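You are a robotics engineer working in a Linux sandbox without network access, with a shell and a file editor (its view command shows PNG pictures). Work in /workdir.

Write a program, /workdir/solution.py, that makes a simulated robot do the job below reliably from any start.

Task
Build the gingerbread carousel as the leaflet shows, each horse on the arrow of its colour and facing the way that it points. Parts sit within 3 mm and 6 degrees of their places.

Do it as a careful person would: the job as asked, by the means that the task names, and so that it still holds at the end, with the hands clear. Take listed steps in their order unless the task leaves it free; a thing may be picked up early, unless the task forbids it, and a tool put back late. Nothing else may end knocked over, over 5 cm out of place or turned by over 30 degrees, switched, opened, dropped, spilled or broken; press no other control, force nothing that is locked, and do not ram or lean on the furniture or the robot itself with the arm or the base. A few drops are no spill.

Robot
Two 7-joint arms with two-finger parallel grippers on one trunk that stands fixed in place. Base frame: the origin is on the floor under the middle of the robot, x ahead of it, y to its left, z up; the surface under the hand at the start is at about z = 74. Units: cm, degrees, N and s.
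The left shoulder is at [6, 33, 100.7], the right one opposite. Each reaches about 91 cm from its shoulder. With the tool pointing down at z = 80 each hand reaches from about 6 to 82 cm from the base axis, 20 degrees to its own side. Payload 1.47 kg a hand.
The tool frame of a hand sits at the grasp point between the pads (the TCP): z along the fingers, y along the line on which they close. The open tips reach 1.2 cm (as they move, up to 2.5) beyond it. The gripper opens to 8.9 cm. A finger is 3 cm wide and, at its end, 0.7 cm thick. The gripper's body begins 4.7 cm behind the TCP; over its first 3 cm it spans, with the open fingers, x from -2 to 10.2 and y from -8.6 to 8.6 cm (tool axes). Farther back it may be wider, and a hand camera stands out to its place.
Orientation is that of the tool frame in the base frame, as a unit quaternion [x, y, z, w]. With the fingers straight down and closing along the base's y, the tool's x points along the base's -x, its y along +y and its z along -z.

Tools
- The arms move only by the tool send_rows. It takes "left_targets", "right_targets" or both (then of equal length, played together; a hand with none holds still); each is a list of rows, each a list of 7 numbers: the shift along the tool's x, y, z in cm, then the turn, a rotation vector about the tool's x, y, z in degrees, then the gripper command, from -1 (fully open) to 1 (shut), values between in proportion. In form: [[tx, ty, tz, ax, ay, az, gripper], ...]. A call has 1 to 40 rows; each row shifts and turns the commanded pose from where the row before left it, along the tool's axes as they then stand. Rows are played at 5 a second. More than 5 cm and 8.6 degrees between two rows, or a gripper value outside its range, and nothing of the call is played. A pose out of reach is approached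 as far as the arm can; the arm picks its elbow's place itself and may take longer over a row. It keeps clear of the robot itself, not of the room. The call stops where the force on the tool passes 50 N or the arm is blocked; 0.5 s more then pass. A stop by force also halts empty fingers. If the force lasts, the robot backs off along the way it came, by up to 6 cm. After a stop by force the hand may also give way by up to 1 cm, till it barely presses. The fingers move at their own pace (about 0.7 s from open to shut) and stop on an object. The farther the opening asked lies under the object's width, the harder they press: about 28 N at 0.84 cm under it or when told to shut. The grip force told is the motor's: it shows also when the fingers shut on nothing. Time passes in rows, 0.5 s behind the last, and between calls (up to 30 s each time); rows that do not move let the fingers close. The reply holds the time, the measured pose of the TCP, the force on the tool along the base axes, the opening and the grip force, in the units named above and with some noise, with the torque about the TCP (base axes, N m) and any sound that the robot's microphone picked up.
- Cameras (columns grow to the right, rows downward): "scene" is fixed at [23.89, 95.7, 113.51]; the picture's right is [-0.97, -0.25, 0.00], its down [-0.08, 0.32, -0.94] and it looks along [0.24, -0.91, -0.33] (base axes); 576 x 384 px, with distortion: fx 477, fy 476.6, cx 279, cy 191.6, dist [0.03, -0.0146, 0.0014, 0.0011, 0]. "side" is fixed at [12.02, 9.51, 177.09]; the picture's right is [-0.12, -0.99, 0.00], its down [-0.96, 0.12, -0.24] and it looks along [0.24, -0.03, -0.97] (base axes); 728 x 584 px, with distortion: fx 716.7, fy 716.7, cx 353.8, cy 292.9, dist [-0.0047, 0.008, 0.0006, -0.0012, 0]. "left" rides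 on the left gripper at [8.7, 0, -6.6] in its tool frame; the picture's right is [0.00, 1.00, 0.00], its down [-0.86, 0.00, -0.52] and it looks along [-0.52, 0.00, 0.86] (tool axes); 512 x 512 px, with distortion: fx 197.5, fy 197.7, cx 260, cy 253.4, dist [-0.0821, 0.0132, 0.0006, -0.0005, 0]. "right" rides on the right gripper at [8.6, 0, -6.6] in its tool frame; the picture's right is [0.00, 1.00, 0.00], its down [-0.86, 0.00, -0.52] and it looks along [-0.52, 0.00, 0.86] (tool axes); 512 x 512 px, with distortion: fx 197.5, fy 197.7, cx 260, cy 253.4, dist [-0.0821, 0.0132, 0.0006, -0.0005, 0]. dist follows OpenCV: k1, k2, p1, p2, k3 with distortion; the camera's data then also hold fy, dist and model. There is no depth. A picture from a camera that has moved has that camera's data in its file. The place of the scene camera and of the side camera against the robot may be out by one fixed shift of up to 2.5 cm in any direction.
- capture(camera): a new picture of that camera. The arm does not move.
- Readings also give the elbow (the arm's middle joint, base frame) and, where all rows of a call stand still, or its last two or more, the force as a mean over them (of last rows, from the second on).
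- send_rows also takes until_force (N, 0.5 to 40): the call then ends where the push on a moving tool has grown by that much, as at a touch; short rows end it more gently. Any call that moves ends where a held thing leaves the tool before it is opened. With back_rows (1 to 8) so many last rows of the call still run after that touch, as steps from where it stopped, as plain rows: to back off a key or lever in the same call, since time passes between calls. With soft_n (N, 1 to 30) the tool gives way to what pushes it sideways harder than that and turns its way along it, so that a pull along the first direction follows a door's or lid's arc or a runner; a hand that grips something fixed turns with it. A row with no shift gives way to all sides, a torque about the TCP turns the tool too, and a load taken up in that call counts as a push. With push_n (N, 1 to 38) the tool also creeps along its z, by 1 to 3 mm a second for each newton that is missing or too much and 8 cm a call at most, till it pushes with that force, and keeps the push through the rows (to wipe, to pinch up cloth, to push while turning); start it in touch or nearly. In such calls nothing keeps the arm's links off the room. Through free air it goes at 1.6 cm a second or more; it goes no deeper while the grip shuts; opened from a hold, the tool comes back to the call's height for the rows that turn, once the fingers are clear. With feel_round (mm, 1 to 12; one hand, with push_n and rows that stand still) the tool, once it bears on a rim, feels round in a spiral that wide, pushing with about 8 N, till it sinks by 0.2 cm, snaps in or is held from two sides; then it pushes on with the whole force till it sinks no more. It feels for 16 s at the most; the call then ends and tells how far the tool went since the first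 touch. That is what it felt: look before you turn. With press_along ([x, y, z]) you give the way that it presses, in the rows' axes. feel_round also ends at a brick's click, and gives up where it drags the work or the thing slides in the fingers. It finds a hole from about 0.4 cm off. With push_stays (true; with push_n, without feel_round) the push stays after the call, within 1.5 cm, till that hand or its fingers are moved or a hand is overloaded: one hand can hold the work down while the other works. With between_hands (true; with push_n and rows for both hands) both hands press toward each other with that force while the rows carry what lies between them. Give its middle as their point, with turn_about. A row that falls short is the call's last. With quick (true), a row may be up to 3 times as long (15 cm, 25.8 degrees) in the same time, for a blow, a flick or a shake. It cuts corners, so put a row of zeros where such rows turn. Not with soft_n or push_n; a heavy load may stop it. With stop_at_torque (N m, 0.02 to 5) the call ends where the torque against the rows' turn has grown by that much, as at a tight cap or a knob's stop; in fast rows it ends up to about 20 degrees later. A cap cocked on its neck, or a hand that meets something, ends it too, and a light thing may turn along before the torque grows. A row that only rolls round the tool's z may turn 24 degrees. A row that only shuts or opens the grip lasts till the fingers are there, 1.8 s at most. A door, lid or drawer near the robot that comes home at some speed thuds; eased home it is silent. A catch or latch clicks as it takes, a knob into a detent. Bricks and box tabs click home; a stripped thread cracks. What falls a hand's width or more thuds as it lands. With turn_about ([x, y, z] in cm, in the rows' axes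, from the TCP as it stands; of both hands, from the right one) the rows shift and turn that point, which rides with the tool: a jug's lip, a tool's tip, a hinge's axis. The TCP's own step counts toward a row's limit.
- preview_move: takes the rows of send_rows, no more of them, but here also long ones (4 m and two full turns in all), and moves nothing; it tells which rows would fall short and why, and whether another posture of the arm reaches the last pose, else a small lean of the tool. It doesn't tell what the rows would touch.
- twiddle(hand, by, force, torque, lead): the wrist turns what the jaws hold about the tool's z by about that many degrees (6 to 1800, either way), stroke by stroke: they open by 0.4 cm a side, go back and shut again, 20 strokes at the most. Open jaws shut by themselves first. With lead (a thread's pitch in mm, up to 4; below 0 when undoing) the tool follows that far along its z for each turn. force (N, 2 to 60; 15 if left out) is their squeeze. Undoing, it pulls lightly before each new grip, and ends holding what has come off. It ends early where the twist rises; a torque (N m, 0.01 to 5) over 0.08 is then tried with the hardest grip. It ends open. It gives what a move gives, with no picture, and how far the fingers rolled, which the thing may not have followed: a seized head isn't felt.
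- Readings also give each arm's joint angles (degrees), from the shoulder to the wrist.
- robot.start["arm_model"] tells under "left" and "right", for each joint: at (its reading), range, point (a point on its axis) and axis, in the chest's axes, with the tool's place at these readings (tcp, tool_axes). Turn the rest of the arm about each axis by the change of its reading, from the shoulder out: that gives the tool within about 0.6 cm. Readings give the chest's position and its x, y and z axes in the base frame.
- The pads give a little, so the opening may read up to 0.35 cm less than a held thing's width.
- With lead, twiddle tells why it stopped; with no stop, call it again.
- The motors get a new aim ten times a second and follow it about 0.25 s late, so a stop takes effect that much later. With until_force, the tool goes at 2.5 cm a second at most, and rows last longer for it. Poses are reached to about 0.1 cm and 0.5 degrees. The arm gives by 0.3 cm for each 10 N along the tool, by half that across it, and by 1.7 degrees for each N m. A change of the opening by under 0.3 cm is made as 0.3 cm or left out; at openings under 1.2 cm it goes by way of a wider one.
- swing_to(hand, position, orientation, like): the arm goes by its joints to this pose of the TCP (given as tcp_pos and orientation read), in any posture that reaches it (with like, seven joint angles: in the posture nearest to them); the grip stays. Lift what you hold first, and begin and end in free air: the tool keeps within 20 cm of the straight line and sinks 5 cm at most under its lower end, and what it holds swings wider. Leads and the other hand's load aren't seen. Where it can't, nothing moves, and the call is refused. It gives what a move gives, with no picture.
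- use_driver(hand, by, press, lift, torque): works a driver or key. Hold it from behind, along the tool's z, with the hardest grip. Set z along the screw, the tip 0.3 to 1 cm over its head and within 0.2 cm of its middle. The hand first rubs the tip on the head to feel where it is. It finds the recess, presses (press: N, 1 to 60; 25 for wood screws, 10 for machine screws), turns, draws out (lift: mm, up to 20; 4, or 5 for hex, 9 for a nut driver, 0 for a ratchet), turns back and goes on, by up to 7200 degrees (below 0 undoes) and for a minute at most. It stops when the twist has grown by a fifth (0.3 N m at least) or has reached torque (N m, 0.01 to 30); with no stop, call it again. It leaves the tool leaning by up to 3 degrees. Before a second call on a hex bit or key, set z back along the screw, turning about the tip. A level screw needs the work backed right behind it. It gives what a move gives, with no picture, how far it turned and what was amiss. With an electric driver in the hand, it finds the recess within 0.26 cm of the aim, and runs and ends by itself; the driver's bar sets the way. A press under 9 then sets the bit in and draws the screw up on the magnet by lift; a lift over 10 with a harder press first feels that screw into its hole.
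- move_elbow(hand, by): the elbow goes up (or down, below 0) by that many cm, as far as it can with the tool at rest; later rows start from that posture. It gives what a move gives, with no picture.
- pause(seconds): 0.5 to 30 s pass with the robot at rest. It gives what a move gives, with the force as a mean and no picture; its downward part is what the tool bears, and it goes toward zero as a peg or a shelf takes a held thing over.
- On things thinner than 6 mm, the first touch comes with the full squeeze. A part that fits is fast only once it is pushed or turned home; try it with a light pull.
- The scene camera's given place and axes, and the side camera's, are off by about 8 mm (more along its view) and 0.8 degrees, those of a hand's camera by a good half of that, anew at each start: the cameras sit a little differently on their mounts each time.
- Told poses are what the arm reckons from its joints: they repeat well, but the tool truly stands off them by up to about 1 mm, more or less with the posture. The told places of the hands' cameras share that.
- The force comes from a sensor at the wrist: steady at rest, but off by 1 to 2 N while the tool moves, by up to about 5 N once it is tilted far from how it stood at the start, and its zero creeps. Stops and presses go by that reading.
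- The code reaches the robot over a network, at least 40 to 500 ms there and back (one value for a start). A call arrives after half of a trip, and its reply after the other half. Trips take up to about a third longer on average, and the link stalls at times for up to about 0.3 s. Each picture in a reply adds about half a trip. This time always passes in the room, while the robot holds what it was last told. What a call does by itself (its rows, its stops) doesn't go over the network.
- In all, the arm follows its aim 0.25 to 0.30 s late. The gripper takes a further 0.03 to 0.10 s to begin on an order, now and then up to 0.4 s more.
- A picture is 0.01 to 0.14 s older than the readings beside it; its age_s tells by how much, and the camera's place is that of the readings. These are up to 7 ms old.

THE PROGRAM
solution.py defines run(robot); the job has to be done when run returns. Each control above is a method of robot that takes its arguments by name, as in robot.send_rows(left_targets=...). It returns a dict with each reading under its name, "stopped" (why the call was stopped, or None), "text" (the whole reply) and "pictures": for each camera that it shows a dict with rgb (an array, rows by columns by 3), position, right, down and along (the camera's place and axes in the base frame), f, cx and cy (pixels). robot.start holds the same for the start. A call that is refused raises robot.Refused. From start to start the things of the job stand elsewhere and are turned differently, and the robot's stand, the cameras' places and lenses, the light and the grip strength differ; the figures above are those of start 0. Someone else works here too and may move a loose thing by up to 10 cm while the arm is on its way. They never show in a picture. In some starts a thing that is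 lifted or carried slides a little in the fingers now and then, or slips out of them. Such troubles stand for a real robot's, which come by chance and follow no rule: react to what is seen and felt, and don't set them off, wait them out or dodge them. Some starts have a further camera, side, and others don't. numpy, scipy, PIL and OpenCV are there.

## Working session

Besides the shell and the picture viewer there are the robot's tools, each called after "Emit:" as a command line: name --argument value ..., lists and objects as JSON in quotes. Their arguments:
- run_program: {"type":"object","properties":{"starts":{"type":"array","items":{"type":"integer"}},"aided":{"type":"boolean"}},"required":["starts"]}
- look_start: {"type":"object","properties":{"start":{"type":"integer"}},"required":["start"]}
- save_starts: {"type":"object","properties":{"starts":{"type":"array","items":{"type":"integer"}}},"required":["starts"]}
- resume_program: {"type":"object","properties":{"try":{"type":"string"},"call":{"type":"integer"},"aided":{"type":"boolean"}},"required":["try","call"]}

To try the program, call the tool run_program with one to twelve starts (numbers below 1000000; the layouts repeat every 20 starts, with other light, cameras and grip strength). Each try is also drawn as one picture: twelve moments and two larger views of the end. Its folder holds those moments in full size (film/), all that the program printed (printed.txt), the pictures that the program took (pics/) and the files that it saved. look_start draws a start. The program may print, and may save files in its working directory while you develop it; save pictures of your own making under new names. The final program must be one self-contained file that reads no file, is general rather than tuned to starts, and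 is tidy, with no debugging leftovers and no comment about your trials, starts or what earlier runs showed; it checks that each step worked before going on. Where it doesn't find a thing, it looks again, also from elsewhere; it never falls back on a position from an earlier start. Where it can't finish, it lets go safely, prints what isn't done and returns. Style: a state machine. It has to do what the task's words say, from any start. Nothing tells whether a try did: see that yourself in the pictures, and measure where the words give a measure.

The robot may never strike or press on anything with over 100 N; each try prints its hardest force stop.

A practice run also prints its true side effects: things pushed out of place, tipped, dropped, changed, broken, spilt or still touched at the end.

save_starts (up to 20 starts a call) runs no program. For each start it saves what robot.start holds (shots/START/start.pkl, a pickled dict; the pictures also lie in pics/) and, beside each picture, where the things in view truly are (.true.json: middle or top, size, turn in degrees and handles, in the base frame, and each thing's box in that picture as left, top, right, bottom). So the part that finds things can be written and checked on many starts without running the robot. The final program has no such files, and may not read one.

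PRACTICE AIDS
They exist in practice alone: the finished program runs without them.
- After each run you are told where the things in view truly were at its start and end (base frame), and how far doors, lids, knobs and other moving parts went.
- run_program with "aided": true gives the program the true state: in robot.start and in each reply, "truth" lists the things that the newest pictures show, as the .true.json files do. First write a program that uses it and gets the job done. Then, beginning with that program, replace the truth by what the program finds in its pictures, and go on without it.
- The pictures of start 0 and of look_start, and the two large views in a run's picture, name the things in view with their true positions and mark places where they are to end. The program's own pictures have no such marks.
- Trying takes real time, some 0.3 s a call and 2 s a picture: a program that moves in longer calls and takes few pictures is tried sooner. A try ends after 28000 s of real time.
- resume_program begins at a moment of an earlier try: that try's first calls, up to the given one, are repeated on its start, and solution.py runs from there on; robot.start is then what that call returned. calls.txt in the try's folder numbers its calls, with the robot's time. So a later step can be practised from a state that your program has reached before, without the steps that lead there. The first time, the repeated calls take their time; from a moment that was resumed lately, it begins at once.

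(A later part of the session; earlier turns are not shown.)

Emit:
run_program --starts '[54,55,56,57,58,59,60,61,62,63,64,65]'

```text
start 54: the program ran to its end; ended at 988 s after 506 calls; force stops 0; side effects: none; picture: runs/034_start54/film.png
truly, at the start (base frame, cm): gingerbread base middle [42.8, 7.7, 76.9], turned -90.0 degrees; pink gingerbread horse middle [45.6, -25.5, 79.0], turned 180.0 degrees; blue gingerbread horse middle [45.7, -9.9, 79.0], turned 0.0 degrees; green gingerbread horse middle [45.6, -30.7, 79.0], turned 0.0 degrees; yellow gingerbread horse middle [45.7, -15.1, 79.0], turned 180.0 degrees; purple gingerbread horse middle [45.7, -20.3, 79.0], turned 0.0 degrees; wafer column middle [28.3, 24.3, 80.8], turned -90.0 degrees; candy stick middle [31.2, -13.8, 82.6], turned -90.0 degrees; gumdrop middle [26.1, 18.2, 76.5], turned -90.0 degrees; candy stick middle [31.2, -18.4, 82.6], turned -90.0 degrees; gumdrop middle [26.1, 13.0, 76.5], turned -90.0 degrees; candy stick middle [31.2, -23.0, 82.6], turned -90.0 degrees; gumdrop middle [26.1, 7.8, 76.5], turned -90.0 degrees; candy stick middle [31.1, -27.6, 82.6], turned -90.0 degrees; gumdrop middle [26.1, 2.6, 76.5], turned -90.0 degrees; candy stick middle [31.1, -32.2, 82.6], turned -90.0 degrees
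truly, at the end (base frame, cm): gingerbread base middle [42.8, 7.7, 76.9], turned -90.0 degrees; pink gingerbread horse middle [36.3, 7.8, 79.8], turned -90.0 degrees; blue gingerbread horse middle [40.8, 1.6, 79.8], turned -18.0 degrees; green gingerbread horse middle [47.9, 4.0, 79.8], turned 54.0 degrees; yellow gingerbread horse middle [49.7, -6.9, 76.8], turned -71.0 degrees; purple gingerbread horse middle [40.8, 13.8, 79.8], turned -162.0 degrees; wafer column middle [42.8, 7.7, 82.2], turned -90.0 degrees; candy stick middle [45.2, 15.1, 82.6], turned -60.0 degrees; gumdrop middle [45.2, 0.2, 88.3], turned -63.0 degrees; candy stick middle [36.5, 12.4, 82.6], turned -61.0 degrees; gumdrop middle [36.5, 12.3, 88.3], turned -11.0 degrees; candy stick middle [50.6, 7.7, 82.6], turned -89.0 degrees; gumdrop middle [50.5, 7.7, 88.3], turned -128.0 degrees; candy stick middle [36.4, 3.2, 82.6], turned -91.0 degrees; gumdrop middle [45.2, 15.1, 88.3], turned -47.0 degrees; candy stick middle [45.1, 0.3, 82.6], turned -46.0 degrees
The yellow horse has left the fingers.
Stopped: the yellow horse lies where it cannot be picked up
The gumdrop has left the fingers.
real 1746 s

start 55: the program ran to its end; ended at 1263 s after 605 calls; force stops 0; side effects: none; picture: runs/034_start55/film.png
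truly, at the start (base frame, cm): gingerbread base middle [43.1, 13.9, 76.9], turned -89.0 degrees; pink gingerbread horse middle [46.7, -19.2, 79.0], turned -179.0 degrees; blue gingerbread horse middle [46.4, -3.6, 79.0], turned 1.0 degrees; green gingerbread horse middle [46.8, -24.4, 79.0], turned 1.0 degrees; yellow gingerbread horse middle [46.5, -8.8, 79.0], turned -179.0 degrees; purple gingerbread horse middle [46.6, -14.0, 79.0], turned 1.0 degrees; wafer column middle [28.3, 30.1, 80.8], turned -89.0 degrees; candy stick middle [32.0, -7.9, 82.6], turned -89.0 degrees; gumdrop middle [26.2, 24.0, 76.5], turned -89.0 degrees; candy stick middle [32.1, -12.5, 82.6], turned -89.0 degrees; gumdrop middle [26.3, 18.8, 76.5], turned -89.0 degrees; candy stick middle [32.2, -17.1, 82.6], turned -89.0 degrees; gumdrop middle [26.4, 13.6, 76.5], turned -89.0 degrees; candy stick middle [32.3, -21.7, 82.6], turned -89.0 degrees; gumdrop middle [26.5, 8.4, 76.5], turned -89.0 degrees; candy stick middle [32.4, -26.3, 82.6], turned -89.0 degrees
truly, at the end (base frame, cm): gingerbread base middle [43.1, 13.9, 76.9], turned -89.0 degrees; pink gingerbread horse middle [27.3, 48.6, 75.8], turned -106.0 degrees; blue gingerbread horse middle [41.2, 7.8, 79.8], turned -16.0 degrees; green gingerbread horse middle [48.3, 10.2, 79.8], turned 56.0 degrees; yellow gingerbread horse middle [48.2, 17.7, 79.8], turned 127.0 degrees; purple gingerbread horse middle [41.0, 19.9, 79.8], turned -161.0 degrees; wafer column middle [43.1, 13.9, 82.2], turned -104.0 degrees; candy stick middle [45.4, 21.4, 82.6], turned -43.0 degrees; gumdrop middle [26.2, 24.0, 76.5], turned -89.0 degrees; candy stick middle [36.7, 18.3, 82.6], turned -59.0 degrees; gumdrop middle [26.3, 18.8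, 76.5], turned -89.0 degrees; candy stick middle [50.9, 14.0, 82.6], turned -54.0 degrees; gumdrop middle [55.7, 16.1, 75.1], turned 168.0 degrees; candy stick middle [36.9, 9.2, 82.6], turned -75.0 degrees; gumdrop middle [26.5, 8.4, 76.5], turned -89.0 degrees; candy stick middle [45.6, 6.5, 82.6], turned -60.0 degrees
The pink horse has left the fingers.
Stopped: the pink horse could not be taken to its seat
The gumdrop has left the fingers.
The gumdrop has left the fingers.
Stopped: the gumdrop lies where it cannot be picked up
Not done: gumdrop, gumdrop, gumdrop, gumdrop, gumdrop, cone, star
real 2068 s

start 56: the program ran to its end; ended at 713 s after 307 calls; force stops 0; side effects: ginger column broken; picture: runs/034_start56/film.png
truly, at the start (base frame, cm): gingerbread base middle [42.7, 6.1, 76.9], turned -89.0 degrees; pink gingerbread horse middle [46.1, -27.1, 79.0], turned -179.0 degrees; blue gingerbread horse middle [45.9, -11.5, 79.0], turned 1.0 degrees; green gingerbread horse middle [46.2, -32.3, 79.0], turned 1.0 degrees; yellow gingerbread horse middle [46.0, -16.7, 79.0], turned -179.0 degrees; purple gingerbread horse middle [46.0, -21.9, 79.0], turned 1.0 degrees; wafer column middle [28.0, 22.4, 80.8], turned -89.0 degrees; candy stick middle [31.5, -15.6, 82.6], turned -89.0 degrees; gumdrop middle [25.9, 16.3, 76.5], turned -89.0 degrees; candy stick middle [31.5, -20.2, 82.6], turned -89.0 degrees; gumdrop middle [25.9, 11.1, 76.5], turned -89.0 degrees; candy stick middle [31.6, -24.8, 82.6], turned -89.0 degrees; gumdrop middle [26.0, 5.9, 76.5], turned -89.0 degrees; candy stick middle [31.6, -29.4, 82.6], turned -89.0 degrees; gumdrop middle [26.1, 0.7, 76.5], turned -89.0 degrees; candy stick middle [31.7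, -34.0, 82.6], turned -89.0 degrees
truly, at the end (base frame, cm): gingerbread base middle [42.7, 6.1, 76.9], turned -89.0 degrees; pink gingerbread horse middle [36.3, 6.0, 79.8], turned -89.0 degrees; blue gingerbread horse middle [40.8, 0.0, 79.8], turned -17.0 degrees; green gingerbread horse middle [47.9, 2.4, 79.8], turned 55.0 degrees; yellow gingerbread horse middle [47.8, 10.0, 79.8], turned 127.0 degrees; purple gingerbread horse middle [40.7, 12.1, 79.8], turned -161.0 degrees; wafer column middle [-780.3, 819.7, -5994.6], turned 110.0 degrees; candy stick middle [31.5, -15.6, 82.6], turned -89.0 degrees; gumdrop middle [25.9, 16.3, 76.5], turned -89.0 degrees; candy stick middle [31.5, -20.2, 82.6], turned -89.0 degrees; gumdrop middle [25.9, 11.1, 76.5], turned -89.0 degrees; candy stick middle [31.6, -24.8, 82.6], turned -89.0 degrees; gumdrop middle [26.0, 5.9, 76.5], turned -89.0 degrees; candy stick middle [31.6, -29.4, 82.6], turned -89.0 degrees; gumdrop middle [26.1, 0.7, 76.5], turned -89.0 degrees; candy stick middle [31.7, -34.0, 82.6], turned -89.0 degrees
The column has left the fingers.
Stopped: something broke
Not done: column, stick, stick, stick, stick, stick, roof, gumdrop, gumdrop, gumdrop, gumdrop, gumdrop, cone, star
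real 1221 s

start 57: the program ran to its end; ended at 531 s after 238 calls; force stops 0; side effects: none; picture: runs/034_start57/film.png
truly, at the start (base frame, cm): gingerbread base middle [43.5, 3.7, 76.9], turned -90.0 degrees; pink gingerbread horse middle [46.7, -29.4, 79.0], turned -180.0 degrees; blue gingerbread horse middle [46.6, -13.8, 79.0], turned 0.0 degrees; green gingerbread horse middle [46.7, -34.6, 79.0], turned 0.0 degrees; yellow gingerbread horse middle [46.6, -19.0, 79.0], turned -180.0 degrees; purple gingerbread horse middle [46.6, -24.2, 79.0], turned 0.0 degrees; wafer column middle [28.9, 20.2, 80.8], turned -90.0 degrees; candy stick middle [32.1, -17.9, 82.6], turned -90.0 degrees; gumdrop middle [26.7, 14.0, 76.5], turned -90.0 degrees; candy stick middle [32.1, -22.5, 82.6], turned -90.0 degrees; gumdrop middle [26.7, 8.8, 76.5], turned -90.0 degrees; candy stick middle [32.2, -27.1, 82.6], turned -90.0 degrees; gumdrop middle [26.8, 3.6, 76.5], turned -90.0 degrees; candy stick middle [32.2, -31.7, 82.6], turned -90.0 degrees; gumdrop middle [26.8, -1.6, 76.5], turned -90.0 degrees; candy stick middle [32.2, -36.3, 82.6], turned -90.0 degrees
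truly, at the end (base frame, cm): gingerbread base middle [43.5, 3.7, 76.9], turned -90.0 degrees; pink gingerbread horse middle [37.1, 3.7, 79.8], turned -89.0 degrees; blue gingerbread horse middle [41.5, -2.4, 79.8], turned -18.0 degrees; green gingerbread horse middle [48.7, 0.1, 79.8], turned 54.0 degrees; yellow gingerbread horse middle [48.7, 7.5, 79.8], turned 126.0 degrees; purple gingerbread horse middle [41.5, 9.8, 79.8], turned -162.0 degrees; wafer column middle [43.5, 3.7, 82.2], turned -104.0 degrees; candy stick middle [45.8, 11.2, 82.6], turned -60.0 degrees; gumdrop middle [26.7, 14.0, 76.5], turned -90.0 degrees; candy stick middle [37.2, 8.3, 82.6], turned -75.0 degrees; gumdrop middle [26.7, 8.8, 76.5], turned -90.0 degrees; candy stick middle [41.3, 1.9, 78.9], turned -141.0 degrees; gumdrop middle [26.8, 3.6, 76.5], turned -90.0 degrees; candy stick middle [32.2, -31.7, 82.6], turned -90.0 degrees; gumdrop middle [26.8, -1.6, 76.5], turned -90.0 degrees; candy stick middle [32.2, -36.3, 82.6], turned -90.0 degrees
The stick has left the fingers.
Stopped: the stick lies where it cannot be picked up
Not done: stick, stick, stick, roof, gumdrop, gumdrop, gumdrop, gumdrop, gumdrop, cone, star
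real 963 s

start 58: the program ran to its end; ended at 984 s after 481 calls; force stops 0; side effects: none; picture: runs/034_start58/film.png
truly, at the start (base frame, cm): gingerbread base middle [43.2, 12.4, 76.9], turned -90.0 degrees; pink gingerbread horse middle [45.9, -20.8, 79.0], turned 180.0 degrees; blue gingerbread horse middle [46.1, -5.2, 79.0], turned 0.0 degrees; green gingerbread horse middle [45.9, -26.0, 79.0], turned 0.0 degrees; yellow gingerbread horse middle [46.0, -10.4, 79.0], turned 180.0 degrees; purple gingerbread horse middle [46.0, -15.6, 79.0], turned 0.0 degrees; wafer column middle [28.9, 29.0, 80.8], turned -90.0 degrees; candy stick middle [31.5, -9.1, 82.6], turned -90.0 degrees; gumdrop middle [26.6, 22.9, 76.5], turned -90.0 degrees; candy stick middle [31.5, -13.7, 82.6], turned -90.0 degrees; gumdrop middle [26.6, 17.7, 76.5], turned -90.0 degrees; candy stick middle [31.4, -18.3, 82.6], turned -90.0 degrees; gumdrop middle [26.5, 12.5, 76.5], turned -90.0 degrees; candy stick middle [31.4, -22.9, 82.6], turned -90.0 degrees; gumdrop middle [26.5, 7.3, 76.5], turned -90.0 degrees; candy stick middle [31.4, -27.5, 82.6], turned -90.0 degrees
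truly, at the end (base frame, cm): gingerbread base middle [43.2, 12.4, 76.9], turned -90.0 degrees; pink gingerbread horse middle [44.2, -9.4, 77.6], turned -136.0 degrees; blue gingerbread horse middle [41.2, 6.3, 79.8], turned -19.0 degrees; green gingerbread horse middle [48.4, 8.6, 79.8], turned 53.0 degrees; yellow gingerbread horse middle [48.4, 16.1, 79.8], turned 126.0 degrees; purple gingerbread horse middle [41.3, 18.5, 79.8], turned -162.0 degrees; wafer column middle [43.2, 12.3, 82.2], turned -106.0 degrees; candy stick middle [45.7, 19.8, 82.6], turned -46.0 degrees; gumdrop middle [45.6, 4.9, 88.3], turned -137.0 degrees; candy stick middle [36.9, 17.0, 82.6], turned -61.0 degrees; gumdrop middle [37.0, 17.0, 88.3], turned -36.0 degrees; candy stick middle [51.0, 12.3, 82.6], turned -60.0 degrees; gumdrop middle [51.1, 12.3, 88.3], turned 59.0 degrees; candy stick middle [36.9, 7.9, 82.6], turned -75.0 degrees; gumdrop middle [45.7, 19.8, 88.3], turned -32.0 degrees; candy stick middle [45.6, 4.9, 82.6], turned -60.0 degrees
The pink horse has left the fingers.
Stopped: the pink horse lies where it cannot be picked up
The cone has left the fingers.
real 1779 s

start 59: the program ran to its end; ended at 1205 s after 521 calls; force stops 0; side effects: none; picture: runs/034_start59/film.png
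truly, at the start (base frame, cm): gingerbread base middle [43.4, -7.1, 76.9], turned -90.0 degrees; pink gingerbread horse middle [46.3, -40.3, 79.0], turned 180.0 degrees; blue gingerbread horse middle [46.3, -24.7, 79.0], turned 0.0 degrees; green gingerbread horse middle [46.2, -45.5, 79.0], turned 0.0 degrees; yellow gingerbread horse middle [46.3, -29.9, 79.0], turned 180.0 degrees; purple gingerbread horse middle [46.3, -35.1, 79.0], turned 0.0 degrees; wafer column middle [28.9, 9.5, 80.8], turned -90.0 degrees; candy stick middle [31.8, -28.7, 82.6], turned -90.0 degrees; gumdrop middle [26.7, 3.4, 76.5], turned -90.0 degrees; candy stick middle [31.8, -33.3, 82.6], turned -90.0 degrees; gumdrop middle [26.7, -1.8, 76.5], turned -90.0 degrees; candy stick middle [31.8, -37.9, 82.6], turned -90.0 degrees; gumdrop middle [26.7, -7.0, 76.5], turned -90.0 degrees; candy stick middle [31.8, -42.5, 82.6], turned -90.0 degrees; gumdrop middle [26.6, -12.2, 76.5], turned -90.0 degrees; candy stick middle [31.7, -47.1, 82.6], turned -90.0 degrees
truly, at the end (base frame, cm): gingerbread base middle [43.4, -7.1, 76.9], turned -90.0 degrees; pink gingerbread horse middle [37.0, -7.1, 79.8], turned -90.0 degrees; blue gingerbread horse middle [41.3, -13.2, 79.8], turned -17.0 degrees; green gingerbread horse middle [48.5, -10.9, 79.8], turned 55.0 degrees; yellow gingerbread horse middle [48.5, -3.3, 79.8], turned 126.0 degrees; purple gingerbread horse middle [41.4, -0.9, 79.8], turned -162.0 degrees; wafer column middle [43.4, -7.1, 82.2], turned 169.0 degrees; candy stick middle [45.8, 0.3, 82.6], turned -90.0 degrees; gumdrop middle [37.0, -11.6, 88.3], turned -121.0 degrees; candy stick middle [37.0, -2.5, 82.6], turned 0.0 degrees; gumdrop middle [37.1, -2.5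, 88.3], turned -116.0 degrees; candy stick middle [51.1, -7.1, 82.6], turned -15.0 degrees; gumdrop middle [51.2, -7.1, 88.3], turned 120.0 degrees; candy stick middle [37.0, -11.6, 82.6], turned -15.0 degrees; gumdrop middle [45.8, 0.4, 88.3], turned -152.0 degrees; candy stick middle [45.8, -14.5, 82.6], turned -31.0 degrees
The column has left the fingers.
The cone has left the fingers.
real 1980 s

start 60: the program ran to its end; ended at 348 s after 172 calls; force stops 0; side effects: ginger column broken; picture: runs/034_start60/film.png
truly, at the start (base frame, cm): gingerbread base middle [48.2, 13.0, 76.9], turned -90.0 degrees; pink gingerbread horse middle [51.2, -20.2, 79.0], turned -180.0 degrees; blue gingerbread horse middle [51.2, -4.6, 79.0], turned 0.0 degrees; green gingerbread horse middle [51.2, -25.4, 79.0], turned 0.0 degrees; yellow gingerbread horse middle [51.2, -9.8, 79.0], turned -180.0 degrees; purple gingerbread horse middle [51.2, -15.0, 79.0], turned 0.0 degrees; wafer column middle [33.7, 29.5, 80.8], turned -90.0 degrees; candy stick middle [36.7, -8.6, 82.6], turned -90.0 degrees; gumdrop middle [31.5, 23.4, 76.5], turned -90.0 degrees; candy stick middle [36.7, -13.2, 82.6], turned -90.0 degrees; gumdrop middle [31.5, 18.2, 76.5], turned -90.0 degrees; candy stick middle [36.7, -17.8, 82.6], turned -90.0 degrees; gumdrop middle [31.5, 13.0, 76.5], turned -90.0 degrees; candy stick middle [36.7, -22.4, 82.6], turned -90.0 degrees; gumdrop middle [31.5, 7.8, 76.5], turned -90.0 degrees; candy stick middle [36.7, -27.0, 82.6], turned -90.0 degrees
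truly, at the end (base frame, cm): gingerbread base middle [48.2, 13.0, 76.9], turned -90.0 degrees; pink gingerbread horse middle [41.8, 13.0, 79.8], turned -89.0 degrees; blue gingerbread horse middle [46.3, 6.9, 79.8], turned -17.0 degrees; green gingerbread horse middle [53.4, 9.3, 79.8], turned 55.0 degrees; yellow gingerbread horse middle [53.4, 16.8, 79.8], turned 126.0 degrees; purple gingerbread horse middle [46.2, 19.1, 79.8], turned -162.0 degrees; wafer column middle [-774.5, 824.3, -5994.7], turned -103.0 degrees; candy stick middle [36.7, -8.6, 82.6], turned -90.0 degrees; gumdrop middle [31.5, 23.4, 76.5], turned -90.0 degrees; candy stick middle [36.7, -13.2, 82.6], turned -90.0 degrees; gumdrop middle [31.5, 18.2, 76.5], turned -90.0 degrees; candy stick middle [36.7, -17.8, 82.6], turned -90.0 degrees; gumdrop middle [31.5, 13.0, 76.5], turned -90.0 degrees; candy stick middle [36.7, -22.4, 82.6], turned -90.0 degrees; gumdrop middle [31.5, 7.8, 76.5], turned -90.0 degrees; candy stick middle [36.7, -27.0, 82.6], turned -90.0 degrees
Stopped: something broke
Not done: column, stick, stick, stick, stick, stick, roof, gumdrop, gumdrop, gumdrop, gumdrop, gumdrop, cone, star
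real 660 s

start 61: the program ran to its end; ended at 1108 s after 573 calls; force stops 0; side effects: none; picture: runs/034_start61/film.png
truly, at the start (base frame, cm): gingerbread base middle [48.6, 1.4, 76.9], turned -90.0 degrees; pink gingerbread horse middle [51.8, -31.8, 79.0], turned -180.0 degrees; blue gingerbread horse middle [51.7, -16.2, 79.0], turned 0.0 degrees; green gingerbread horse middle [51.8, -37.0, 79.0], turned 0.0 degrees; yellow gingerbread horse middle [51.7, -21.4, 79.0], turned -180.0 degrees; purple gingerbread horse middle [51.8, -26.6, 79.0], turned 0.0 degrees; wafer column middle [33.9, 17.8, 80.8], turned -90.0 degrees; candy stick middle [37.2, -20.3, 82.6], turned -90.0 degrees; gumdrop middle [31.8, 11.7, 76.5], turned -90.0 degrees; candy stick middle [37.2, -24.9, 82.6], turned -90.0 degrees; gumdrop middle [31.8, 6.5, 76.5], turned -90.0 degrees; candy stick middle [37.3, -29.5, 82.6], turned -90.0 degrees; gumdrop middle [31.9, 1.3, 76.5], turned -90.0 degrees; candy stick middle [37.3, -34.1, 82.6], turned -90.0 degrees; gumdrop middle [31.9, -3.9, 76.5], turned -90.0 degrees; candy stick middle [37.3, -38.7, 82.6], turned -90.0 degrees
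truly, at the end (base frame, cm): gingerbread base middle [48.6, 1.4, 76.9], turned -90.0 degrees; pink gingerbread horse middle [42.2, 1.4, 79.8], turned -89.0 degrees; blue gingerbread horse middle [46.7, -4.7, 79.8], turned -17.0 degrees; green gingerbread horse middle [53.7, -2.3, 79.8], turned 54.0 degrees; yellow gingerbread horse middle [53.7, 5.3, 79.8], turned 127.0 degrees; purple gingerbread horse middle [46.6, 7.5, 79.8], turned -161.0 degrees; wafer column middle [48.6, 1.4, 82.2], turned -6.0 degrees; candy stick middle [50.9, 8.9, 82.6], turned -90.0 degrees; gumdrop middle [42.2, -3.2, 88.3], turned -62.0 degrees; candy stick middle [42.2, 6.0, 82.6], turned -90.0 degrees; gumdrop middle [50.8, 8.9, 88.3], turned -11.0 degrees; candy stick middle [56.4, 1.5, 82.6], turned -105.0 degrees; gumdrop middle [56.3, 1.5, 88.3], turned 60.0 degrees; candy stick middle [42.3, -3.2, 82.6], turned 0.0 degrees; gumdrop middle [42.3, 5.9, 88.3], turned -59.0 degrees; candy stick middle [51.0, -6.0, 82.6], turned -45.0 degrees
The column has left the fingers.
The gumdrop has left the fingers.
real 2011 s

start 62: the program ran to its end; ended at 912 s after 503 calls; force stops 0; side effects: none; picture: runs/034_start62/film.png
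truly, at the start (base frame, cm): gingerbread base middle [48.6, 12.7, 76.9], turned -90.0 degrees; pink gingerbread horse middle [51.8, -20.5, 79.0], turned -180.0 degrees; blue gingerbread horse middle [51.7, -4.9, 79.0], turned 0.0 degrees; green gingerbread horse middle [51.8, -25.7, 79.0], turned 0.0 degrees; yellow gingerbread horse middle [51.7, -10.1, 79.0], turned -180.0 degrees; purple gingerbread horse middle [51.8, -15.3, 79.0], turned 0.0 degrees; wafer column middle [34.1, 29.1, 80.8], turned -90.0 degrees; candy stick middle [37.2, -9.0, 82.6], turned -90.0 degrees; gumdrop middle [31.9, 23.0, 76.5], turned -90.0 degrees; candy stick middle [37.2, -13.6, 82.6], turned -90.0 degrees; gumdrop middle [31.9, 17.8, 76.5], turned -90.0 degrees; candy stick middle [37.3, -18.2, 82.6], turned -90.0 degrees; gumdrop middle [31.9, 12.6, 76.5], turned -90.0 degrees; candy stick middle [37.3, -22.8, 82.6], turned -90.0 degrees; gumdrop middle [32.0, 7.4, 76.5], turned -90.0 degrees; candy stick middle [37.3, -27.4, 82.6], turned -90.0 degrees
truly, at the end (base frame, cm): gingerbread base middle [48.6, 12.7, 76.9], turned -90.0 degrees; pink gingerbread horse middle [42.3, 12.7, 79.8], turned -89.0 degrees; blue gingerbread horse middle [46.7, 6.6, 79.8], turned -17.0 degrees; green gingerbread horse middle [53.8, 8.9, 79.8], turned 54.0 degrees; yellow gingerbread horse middle [53.8, 16.5, 79.8], turned 126.0 degrees; purple gingerbread horse middle [46.6, 18.8, 79.8], turned -161.0 degrees; wafer column middle [48.6, 12.7, 82.2], turned -104.0 degrees; candy stick middle [51.0, 20.2, 82.6], turned -44.0 degrees; gumdrop middle [51.1, 5.3, 88.3], turned 152.0 degrees; candy stick middle [42.3, 17.2, 82.6], turned -60.0 degrees; gumdrop middle [42.3, 17.2, 88.3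], turned -13.0 degrees; candy stick middle [56.5, 12.7, 82.6], turned -45.0 degrees; gumdrop middle [56.5, 12.7, 88.3], turned 75.0 degrees; candy stick middle [42.4, 8.1, 82.6], turned -90.0 degrees; gumdrop middle [51.1, 20.2, 88.3], turned -32.0 degrees; candy stick middle [51.1, 5.3, 82.6], turned -60.0 degrees
The blue horse has left the fingers.
The gumdrop has left the fingers.
real 1665 s

start 63: the program ran to its end; ended at 982 s after 506 calls; force stops 0; side effects: none; picture: runs/034_start63/film.png
truly, at the start (base frame, cm): gingerbread base middle [43.3, 17.2, 76.9], turned -91.0 degrees; pink gingerbread horse middle [45.9, -16.1, 79.0], turned 179.0 degrees; blue gingerbread horse middle [46.1, -0.5, 79.0], turned -1.0 degrees; green gingerbread horse middle [45.8, -21.3, 79.0], turned -1.0 degrees; yellow gingerbread horse middle [46.0, -5.7, 79.0], turned 179.0 degrees; purple gingerbread horse middle [46.0, -10.9, 79.0], turned -1.0 degrees; wafer column middle [29.0, 33.9, 80.8], turned -91.0 degrees; candy stick middle [31.5, -4.3, 82.6], turned -91.0 degrees; gumdrop middle [26.7, 27.8, 76.5], turned -91.0 degrees; candy stick middle [31.5, -8.9, 82.6], turned -91.0 degrees; gumdrop middle [26.7, 22.6, 76.5], turned -91.0 degrees; candy stick middle [31.4, -13.5, 82.6], turned -91.0 degrees; gumdrop middle [26.6, 17.4, 76.5], turned -91.0 degrees; candy stick middle [31.4, -18.1, 82.6], turned -91.0 degrees; gumdrop middle [26.5, 12.2, 76.5], turned -91.0 degrees; candy stick middle [31.3, -22.7, 82.6], turned -91.0 degrees
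truly, at the end (base frame, cm): gingerbread base middle [43.3, 17.2, 76.9], turned -91.0 degrees; pink gingerbread horse middle [36.9, 17.2, 79.8], turned -91.0 degrees; blue gingerbread horse middle [41.2, 11.1, 79.8], turned -18.0 degrees; green gingerbread horse middle [48.4, 13.4, 79.8], turned 53.0 degrees; yellow gingerbread horse middle [48.5, 20.9, 79.8], turned 125.0 degrees; purple gingerbread horse middle [41.4, 23.3, 79.8], turned -163.0 degrees; wafer column middle [43.3, 17.2, 82.2], turned -120.0 degrees; candy stick middle [45.8, 24.6, 82.6], turned -58.0 degrees; gumdrop middle [36.9, 12.7, 88.3], turned -138.0 degrees; candy stick middle [37.0, 21.9, 82.6], turned -47.0 degrees; gumdrop middle [45.7, 24.6, 88.3], turned 0.0 degrees; candy stick middle [51.1, 17.1, 82.6], turned -46.0 degrees; gumdrop middle [51.1, 17.1, 88.3], turned 74.0 degrees; candy stick middle [36.9, 12.7, 82.6], turned -61.0 degrees; gumdrop middle [36.9, 21.8, 88.3], turned -34.0 degrees; candy stick middle [45.6, 9.7, 82.6], turned -61.0 degrees
The stick has left the fingers.
The cone has left the fingers.
real 1752 s

start 64: the program ran to its end; ended at 1122 s after 487 calls; force stops 0; side effects: none; picture: runs/034_start64/film.png
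truly, at the start (base frame, cm): gingerbread base middle [53.7, 2.9, 76.9], turned -90.0 degrees; pink gingerbread horse middle [56.9, -30.3, 79.0], turned -180.0 degrees; blue gingerbread horse middle [56.8, -14.7, 79.0], turned 0.0 degrees; green gingerbread horse middle [56.9, -35.5, 79.0], turned 0.0 degrees; yellow gingerbread horse middle [56.8, -19.9, 79.0], turned -180.0 degrees; purple gingerbread horse middle [56.8, -25.1, 79.0], turned 0.0 degrees; wafer column middle [39.1, 19.3, 80.8], turned -90.0 degrees; candy stick middle [42.3, -18.8, 82.6], turned -90.0 degrees; gumdrop middle [37.0, 13.2, 76.5], turned -90.0 degrees; candy stick middle [42.3, -23.4, 82.6], turned -90.0 degrees; gumdrop middle [37.0, 8.0, 76.5], turned -90.0 degrees; candy stick middle [42.4, -28.0, 82.6], turned -90.0 degrees; gumdrop middle [37.0, 2.8, 76.5], turned -90.0 degrees; candy stick middle [42.4, -32.6, 82.6], turned -90.0 degrees; gumdrop middle [37.0, -2.4, 76.5], turned -90.0 degrees; candy stick middle [42.4, -37.2, 82.6], turned -90.0 degrees
truly, at the end (base frame, cm): gingerbread base middle [53.7, 2.9, 76.9], turned -90.0 degrees; pink gingerbread horse middle [47.3, 2.9, 79.8], turned -89.0 degrees; blue gingerbread horse middle [51.7, -3.2, 79.8], turned -18.0 degrees; green gingerbread horse middle [58.9, -0.9, 79.8], turned 54.0 degrees; yellow gingerbread horse middle [56.1, -8.5, 76.7], turned -148.0 degrees; purple gingerbread horse middle [51.7, 8.9, 79.8], turned -162.0 degrees; wafer column middle [53.7, 2.9, 82.2], turned -89.0 degrees; candy stick middle [56.1, 10.3, 82.6], turned -59.0 degrees; gumdrop middle [47.5, -1.7, 88.3], turned -23.0 degrees; candy stick middle [47.4, 7.4, 82.6], turned -90.0 degrees; gumdrop middle [56.1, 10.3, 88.3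], turned -13.0 degrees; candy stick middle [61.5, 2.9, 82.6], turned -105.0 degrees; gumdrop middle [61.5, 2.8, 88.3], turned -143.0 degrees; candy stick middle [47.4, -1.7, 82.6], turned -105.0 degrees; gumdrop middle [47.4, 7.4, 88.3], turned -45.0 degrees; candy stick middle [56.2, -4.5, 82.6], turned -60.0 degrees
The yellow horse has left the fingers.
Stopped: the yellow horse lies where it cannot be picked up
The gumdrop has left the fingers.
real 1917 s

start 65: the program ran to its end; ended at 378 s after 190 calls; force stops 0; side effects: ginger column broken; picture: runs/034_start65/film.png
truly, at the start (base frame, cm): gingerbread base middle [48.5, 10.4, 76.9], turned -91.0 degrees; pink gingerbread horse middle [51.1, -22.8, 79.0], turned 179.0 degrees; blue gingerbread horse middle [51.3, -7.2, 79.0], turned -1.0 degrees; green gingerbread horse middle [51.1, -28.0, 79.0], turned -1.0 degrees; yellow gingerbread horse middle [51.2, -12.4, 79.0], turned 179.0 degrees; purple gingerbread horse middle [51.2, -17.6, 79.0], turned -1.0 degrees; wafer column middle [34.1, 27.0, 80.8], turned -91.0 degrees; candy stick middle [36.8, -11.1, 82.6], turned -91.0 degrees; gumdrop middle [31.9, 20.9, 76.5], turned -91.0 degrees; candy stick middle [36.7, -15.7, 82.6], turned -91.0 degrees; gumdrop middle [31.8, 15.7, 76.5], turned -91.0 degrees; candy stick middle [36.7, -20.3, 82.6], turned -91.0 degrees; gumdrop middle [31.8, 10.5, 76.5], turned -91.0 degrees; candy stick middle [36.6, -24.9, 82.6], turned -91.0 degrees; gumdrop middle [31.7, 5.3, 76.5], turned -91.0 degrees; candy stick middle [36.6, -29.5, 82.6], turned -91.0 degrees
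truly, at the end (base frame, cm): gingerbread base middle [48.5, 10.4, 76.9], turned -91.0 degrees; pink gingerbread horse middle [42.1, 10.4, 79.8], turned -91.0 degrees; blue gingerbread horse middle [46.4, 4.3, 79.8], turned -18.0 degrees; green gingerbread horse middle [53.6, 6.6, 79.8], turned 53.0 degrees; yellow gingerbread horse middle [53.7, 14.1, 79.8], turned 125.0 degrees; purple gingerbread horse middle [46.5, 16.5, 79.8], turned -162.0 degrees; wafer column middle [-775.0, 825.0, -5994.6], turned -105.0 degrees; candy stick middle [36.8, -11.1, 82.6], turned -91.0 degrees; gumdrop middle [31.9, 20.9, 76.5], turned -91.0 degrees; candy stick middle [36.7, -15.7, 82.6], turned -91.0 degrees; gumdrop middle [31.8, 15.7, 76.5], turned -91.0 degrees; candy stick middle [36.7, -20.3, 82.6], turned -91.0 degrees; gumdrop middle [31.8, 10.5, 76.5], turned -91.0 degrees; candy stick middle [36.6, -24.9, 82.6], turned -91.0 degrees; gumdrop middle [31.7, 5.3, 76.5], turned -91.0 degrees; candy stick middle [36.6, -29.5, 82.6], turned -91.0 degrees
The column has left the fingers.
Stopped: something broke
Not done: column, stick, stick, stick, stick, stick, roof, gumdrop, gumdrop, gumdrop, gumdrop, gumdrop, cone, star
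real 716 s
```

```bash
cd /workdir; ls; wc -l src/*.py; ls runs | tail -20; cat extra.py; cat mk.sh rc.sh sm.sh tr.sh
```

```text
a.txt
b.txt
ba0.py
ba1.py
cal0.pkl
cal1.pkl
cal8.pkl
dev.py
devrun.py
devx.py
e1.py
e2.py
e3.py
e4.py
e5.py
e6.py
e7.py
e8.py
e9.py
ed.py
extra.py
lib.py
mk.sh
others.pkl
pics
rc.sh
runs
shape.py
shots
sm.sh
solution.py
src
src_v10
src_v6
src_v7
src_v8
src_v9
start0
sticks.pkl
t.py
t2.py
t3.py
tr.sh
util.py
v
x1.py
xlib.py
  185 src/a_head.py
  105 src/b_models.py
  343 src/c_vision.py
  215 src/d_motion.py
  846 src/e_job.py
 1694 total
033_start46
033_start47
033_start48
033_start49
033_start50
033_start51
033_start52
033_start53
034_start54
034_start55
034_start56
034_start57
034_start58
034_start59
034_start60
034_start61
034_start62
034_start63
034_start64
034_start65
def hook(job,r):
    rng=np.random.default_rng(int(abs(r.start['right_tcp_pos'][0]*100)+abs(r.start['left_tcp_pos'][1]*1000))+SEED)
    victims={int(rng.choice([0,1,2,3,4,5,5,6,7,8,9,10])),int(rng.choice([11,12,13,14,15,16,17,17,18,18]))}
    carry=Job.carry; giveup=Job.give_up
    def patched(self):
        i=self.parts.index(self.part); arm=self.arm
        if i in victims:
            victims.discard(i)
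            def send(rows,**g):
                del arm.send
                k=int(rng.integers(len(rows)//2,len(rows)-1)); j=rows[0][6]; rows=[list(x) for x in rows[:k]]
                tip=i!=11 and rng.random()<0.6; a=rng.uniform(0,6.28)
                if tip: rows+=[[0,0,0,7*np.cos(a),7*np.sin(a),0,j]]*3
                out=arm.send(rows+[[0]*6+[max(-1,j-0.2)]]*3+[[0]*6+[j]]*2); r.say('DROPPED',self.part.kind.name,k,'tip' if tip else '',(inverse(self.board)@arm.tool@self.grasp)[:3,3]); return out
            arm.send=send
        return carry(self)
    patched.__name__='carry'; Job.carry=patched
    def give_up(self):
        if self.grasp is not None or self.part is None or self.part.placed: return giveup(self)
        r.say('SKIPPED',self.part.kind.name); p=self.part
        if 'horse' not in p.kind.name: return giveup(self)
        self.parts[self.parts.index(p)].placed=True; return self.choose
    Job.give_up=give_up
SEED=1
# sh mk.sh [run n state [extra.py]]
cd /workdir; cat src/*.py dev.py devrun.py > solution.py
if [ -n "$2" ]; then python -c "
import pickle,zlib,base64
S=pickle.load(open('runs/$1/states.pkl','rb'))[$2,'$3']
print('STATE=',base64.b64encode(zlib.compress(pickle.dumps(S))))" >> solution.py; fi
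[ -f extra.py ] && cat extra.py >> solution.py
python -c "import ast;ast.parse(open('solution.py').read())"
# sh rc.sh RUN : recovery events
grep -E "DROPPED|MISHAP|heard|Error|^== (lost|search|inspect|plan_righting|pick_up|set_down|back_out|approach .* -> choose|take .* -> choose|check .* -> search|choose .* lean [1-9])" runs/$1/trace.txt | sed -e 's/  */ /g; s/ cpu [0-9.]*//; s/ \[(.*//; s/^== //; s/\(\.[0-9]\)[0-9]*/\1/g; s/ horse//' | grep -v "^lost" | cut -c1-${2:-120}
# sh sm.sh RUN : unusual events of a run
python - "$1" <<'P'
import re,sys
L=open(f'/workdir/runs/{sys.argv[1]}/trace.txt').read().split('\n')
usual={'find_base':'calibrate_cameras','calibrate_cameras':'choose','choose':'approach','approach':'take','take':'carry','carry':'line_up','line_up':'enter','enter':'sink','sink':'release','release':'check','check':'choose'}
g0=None;last=[]
for i,l in enumerate(L):
    if l.startswith('=='):
        a=l.split()[1]; b=l.split('-> ')[1].split()[0]
        m=re.search(r'grasp \[(.*?)\] tilt ([\d.]+)',l); odd=usual.get(a)!=b or (a=='choose' and 'lean 0' not in l)
        if m:
            g=[float(x) for x in m[1].split()]+[float(m[2])]
            if a!='take' and g0 and (max(abs(x-y) for x,y in zip(g[:3],g0))>.25 or abs(g[3]-g0[3])>2.5): odd=True
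            g0=g
        if odd: print(re.sub(' +',' ',l)[:135])
        if a=='check' and re.search('roof|cone|star',l): print('   ',re.sub(' +',' ',L[i-1])[:140])
    elif 'MISHAP' in l or 'heard' in l or ('stopped' in l and not re.search(r'\[(enter|sink)',l)) or 'Error' in l or 'DROPPED' in l: print(re.sub(' +',' ',l)[:190])
P
# sh tr.sh RUN FROM TO [width]
awk -v a=${2:-0} -v b=${3:-99999} '/^#/{n=substr($1,2)+0} n>=a&&n<=b' runs/$1/trace.txt | sed -e 's/send_rows //; s/  */ /g; s/until_force/uf/; s/\[\([a-z_]*\) [a-z ]*\]/\1/; s/stopped in row \([0-9]*\) ([a-z ]*): the force on the tool changed.\{0,16\}/STOP\1 /' | cut -c1-${4:-150}
```

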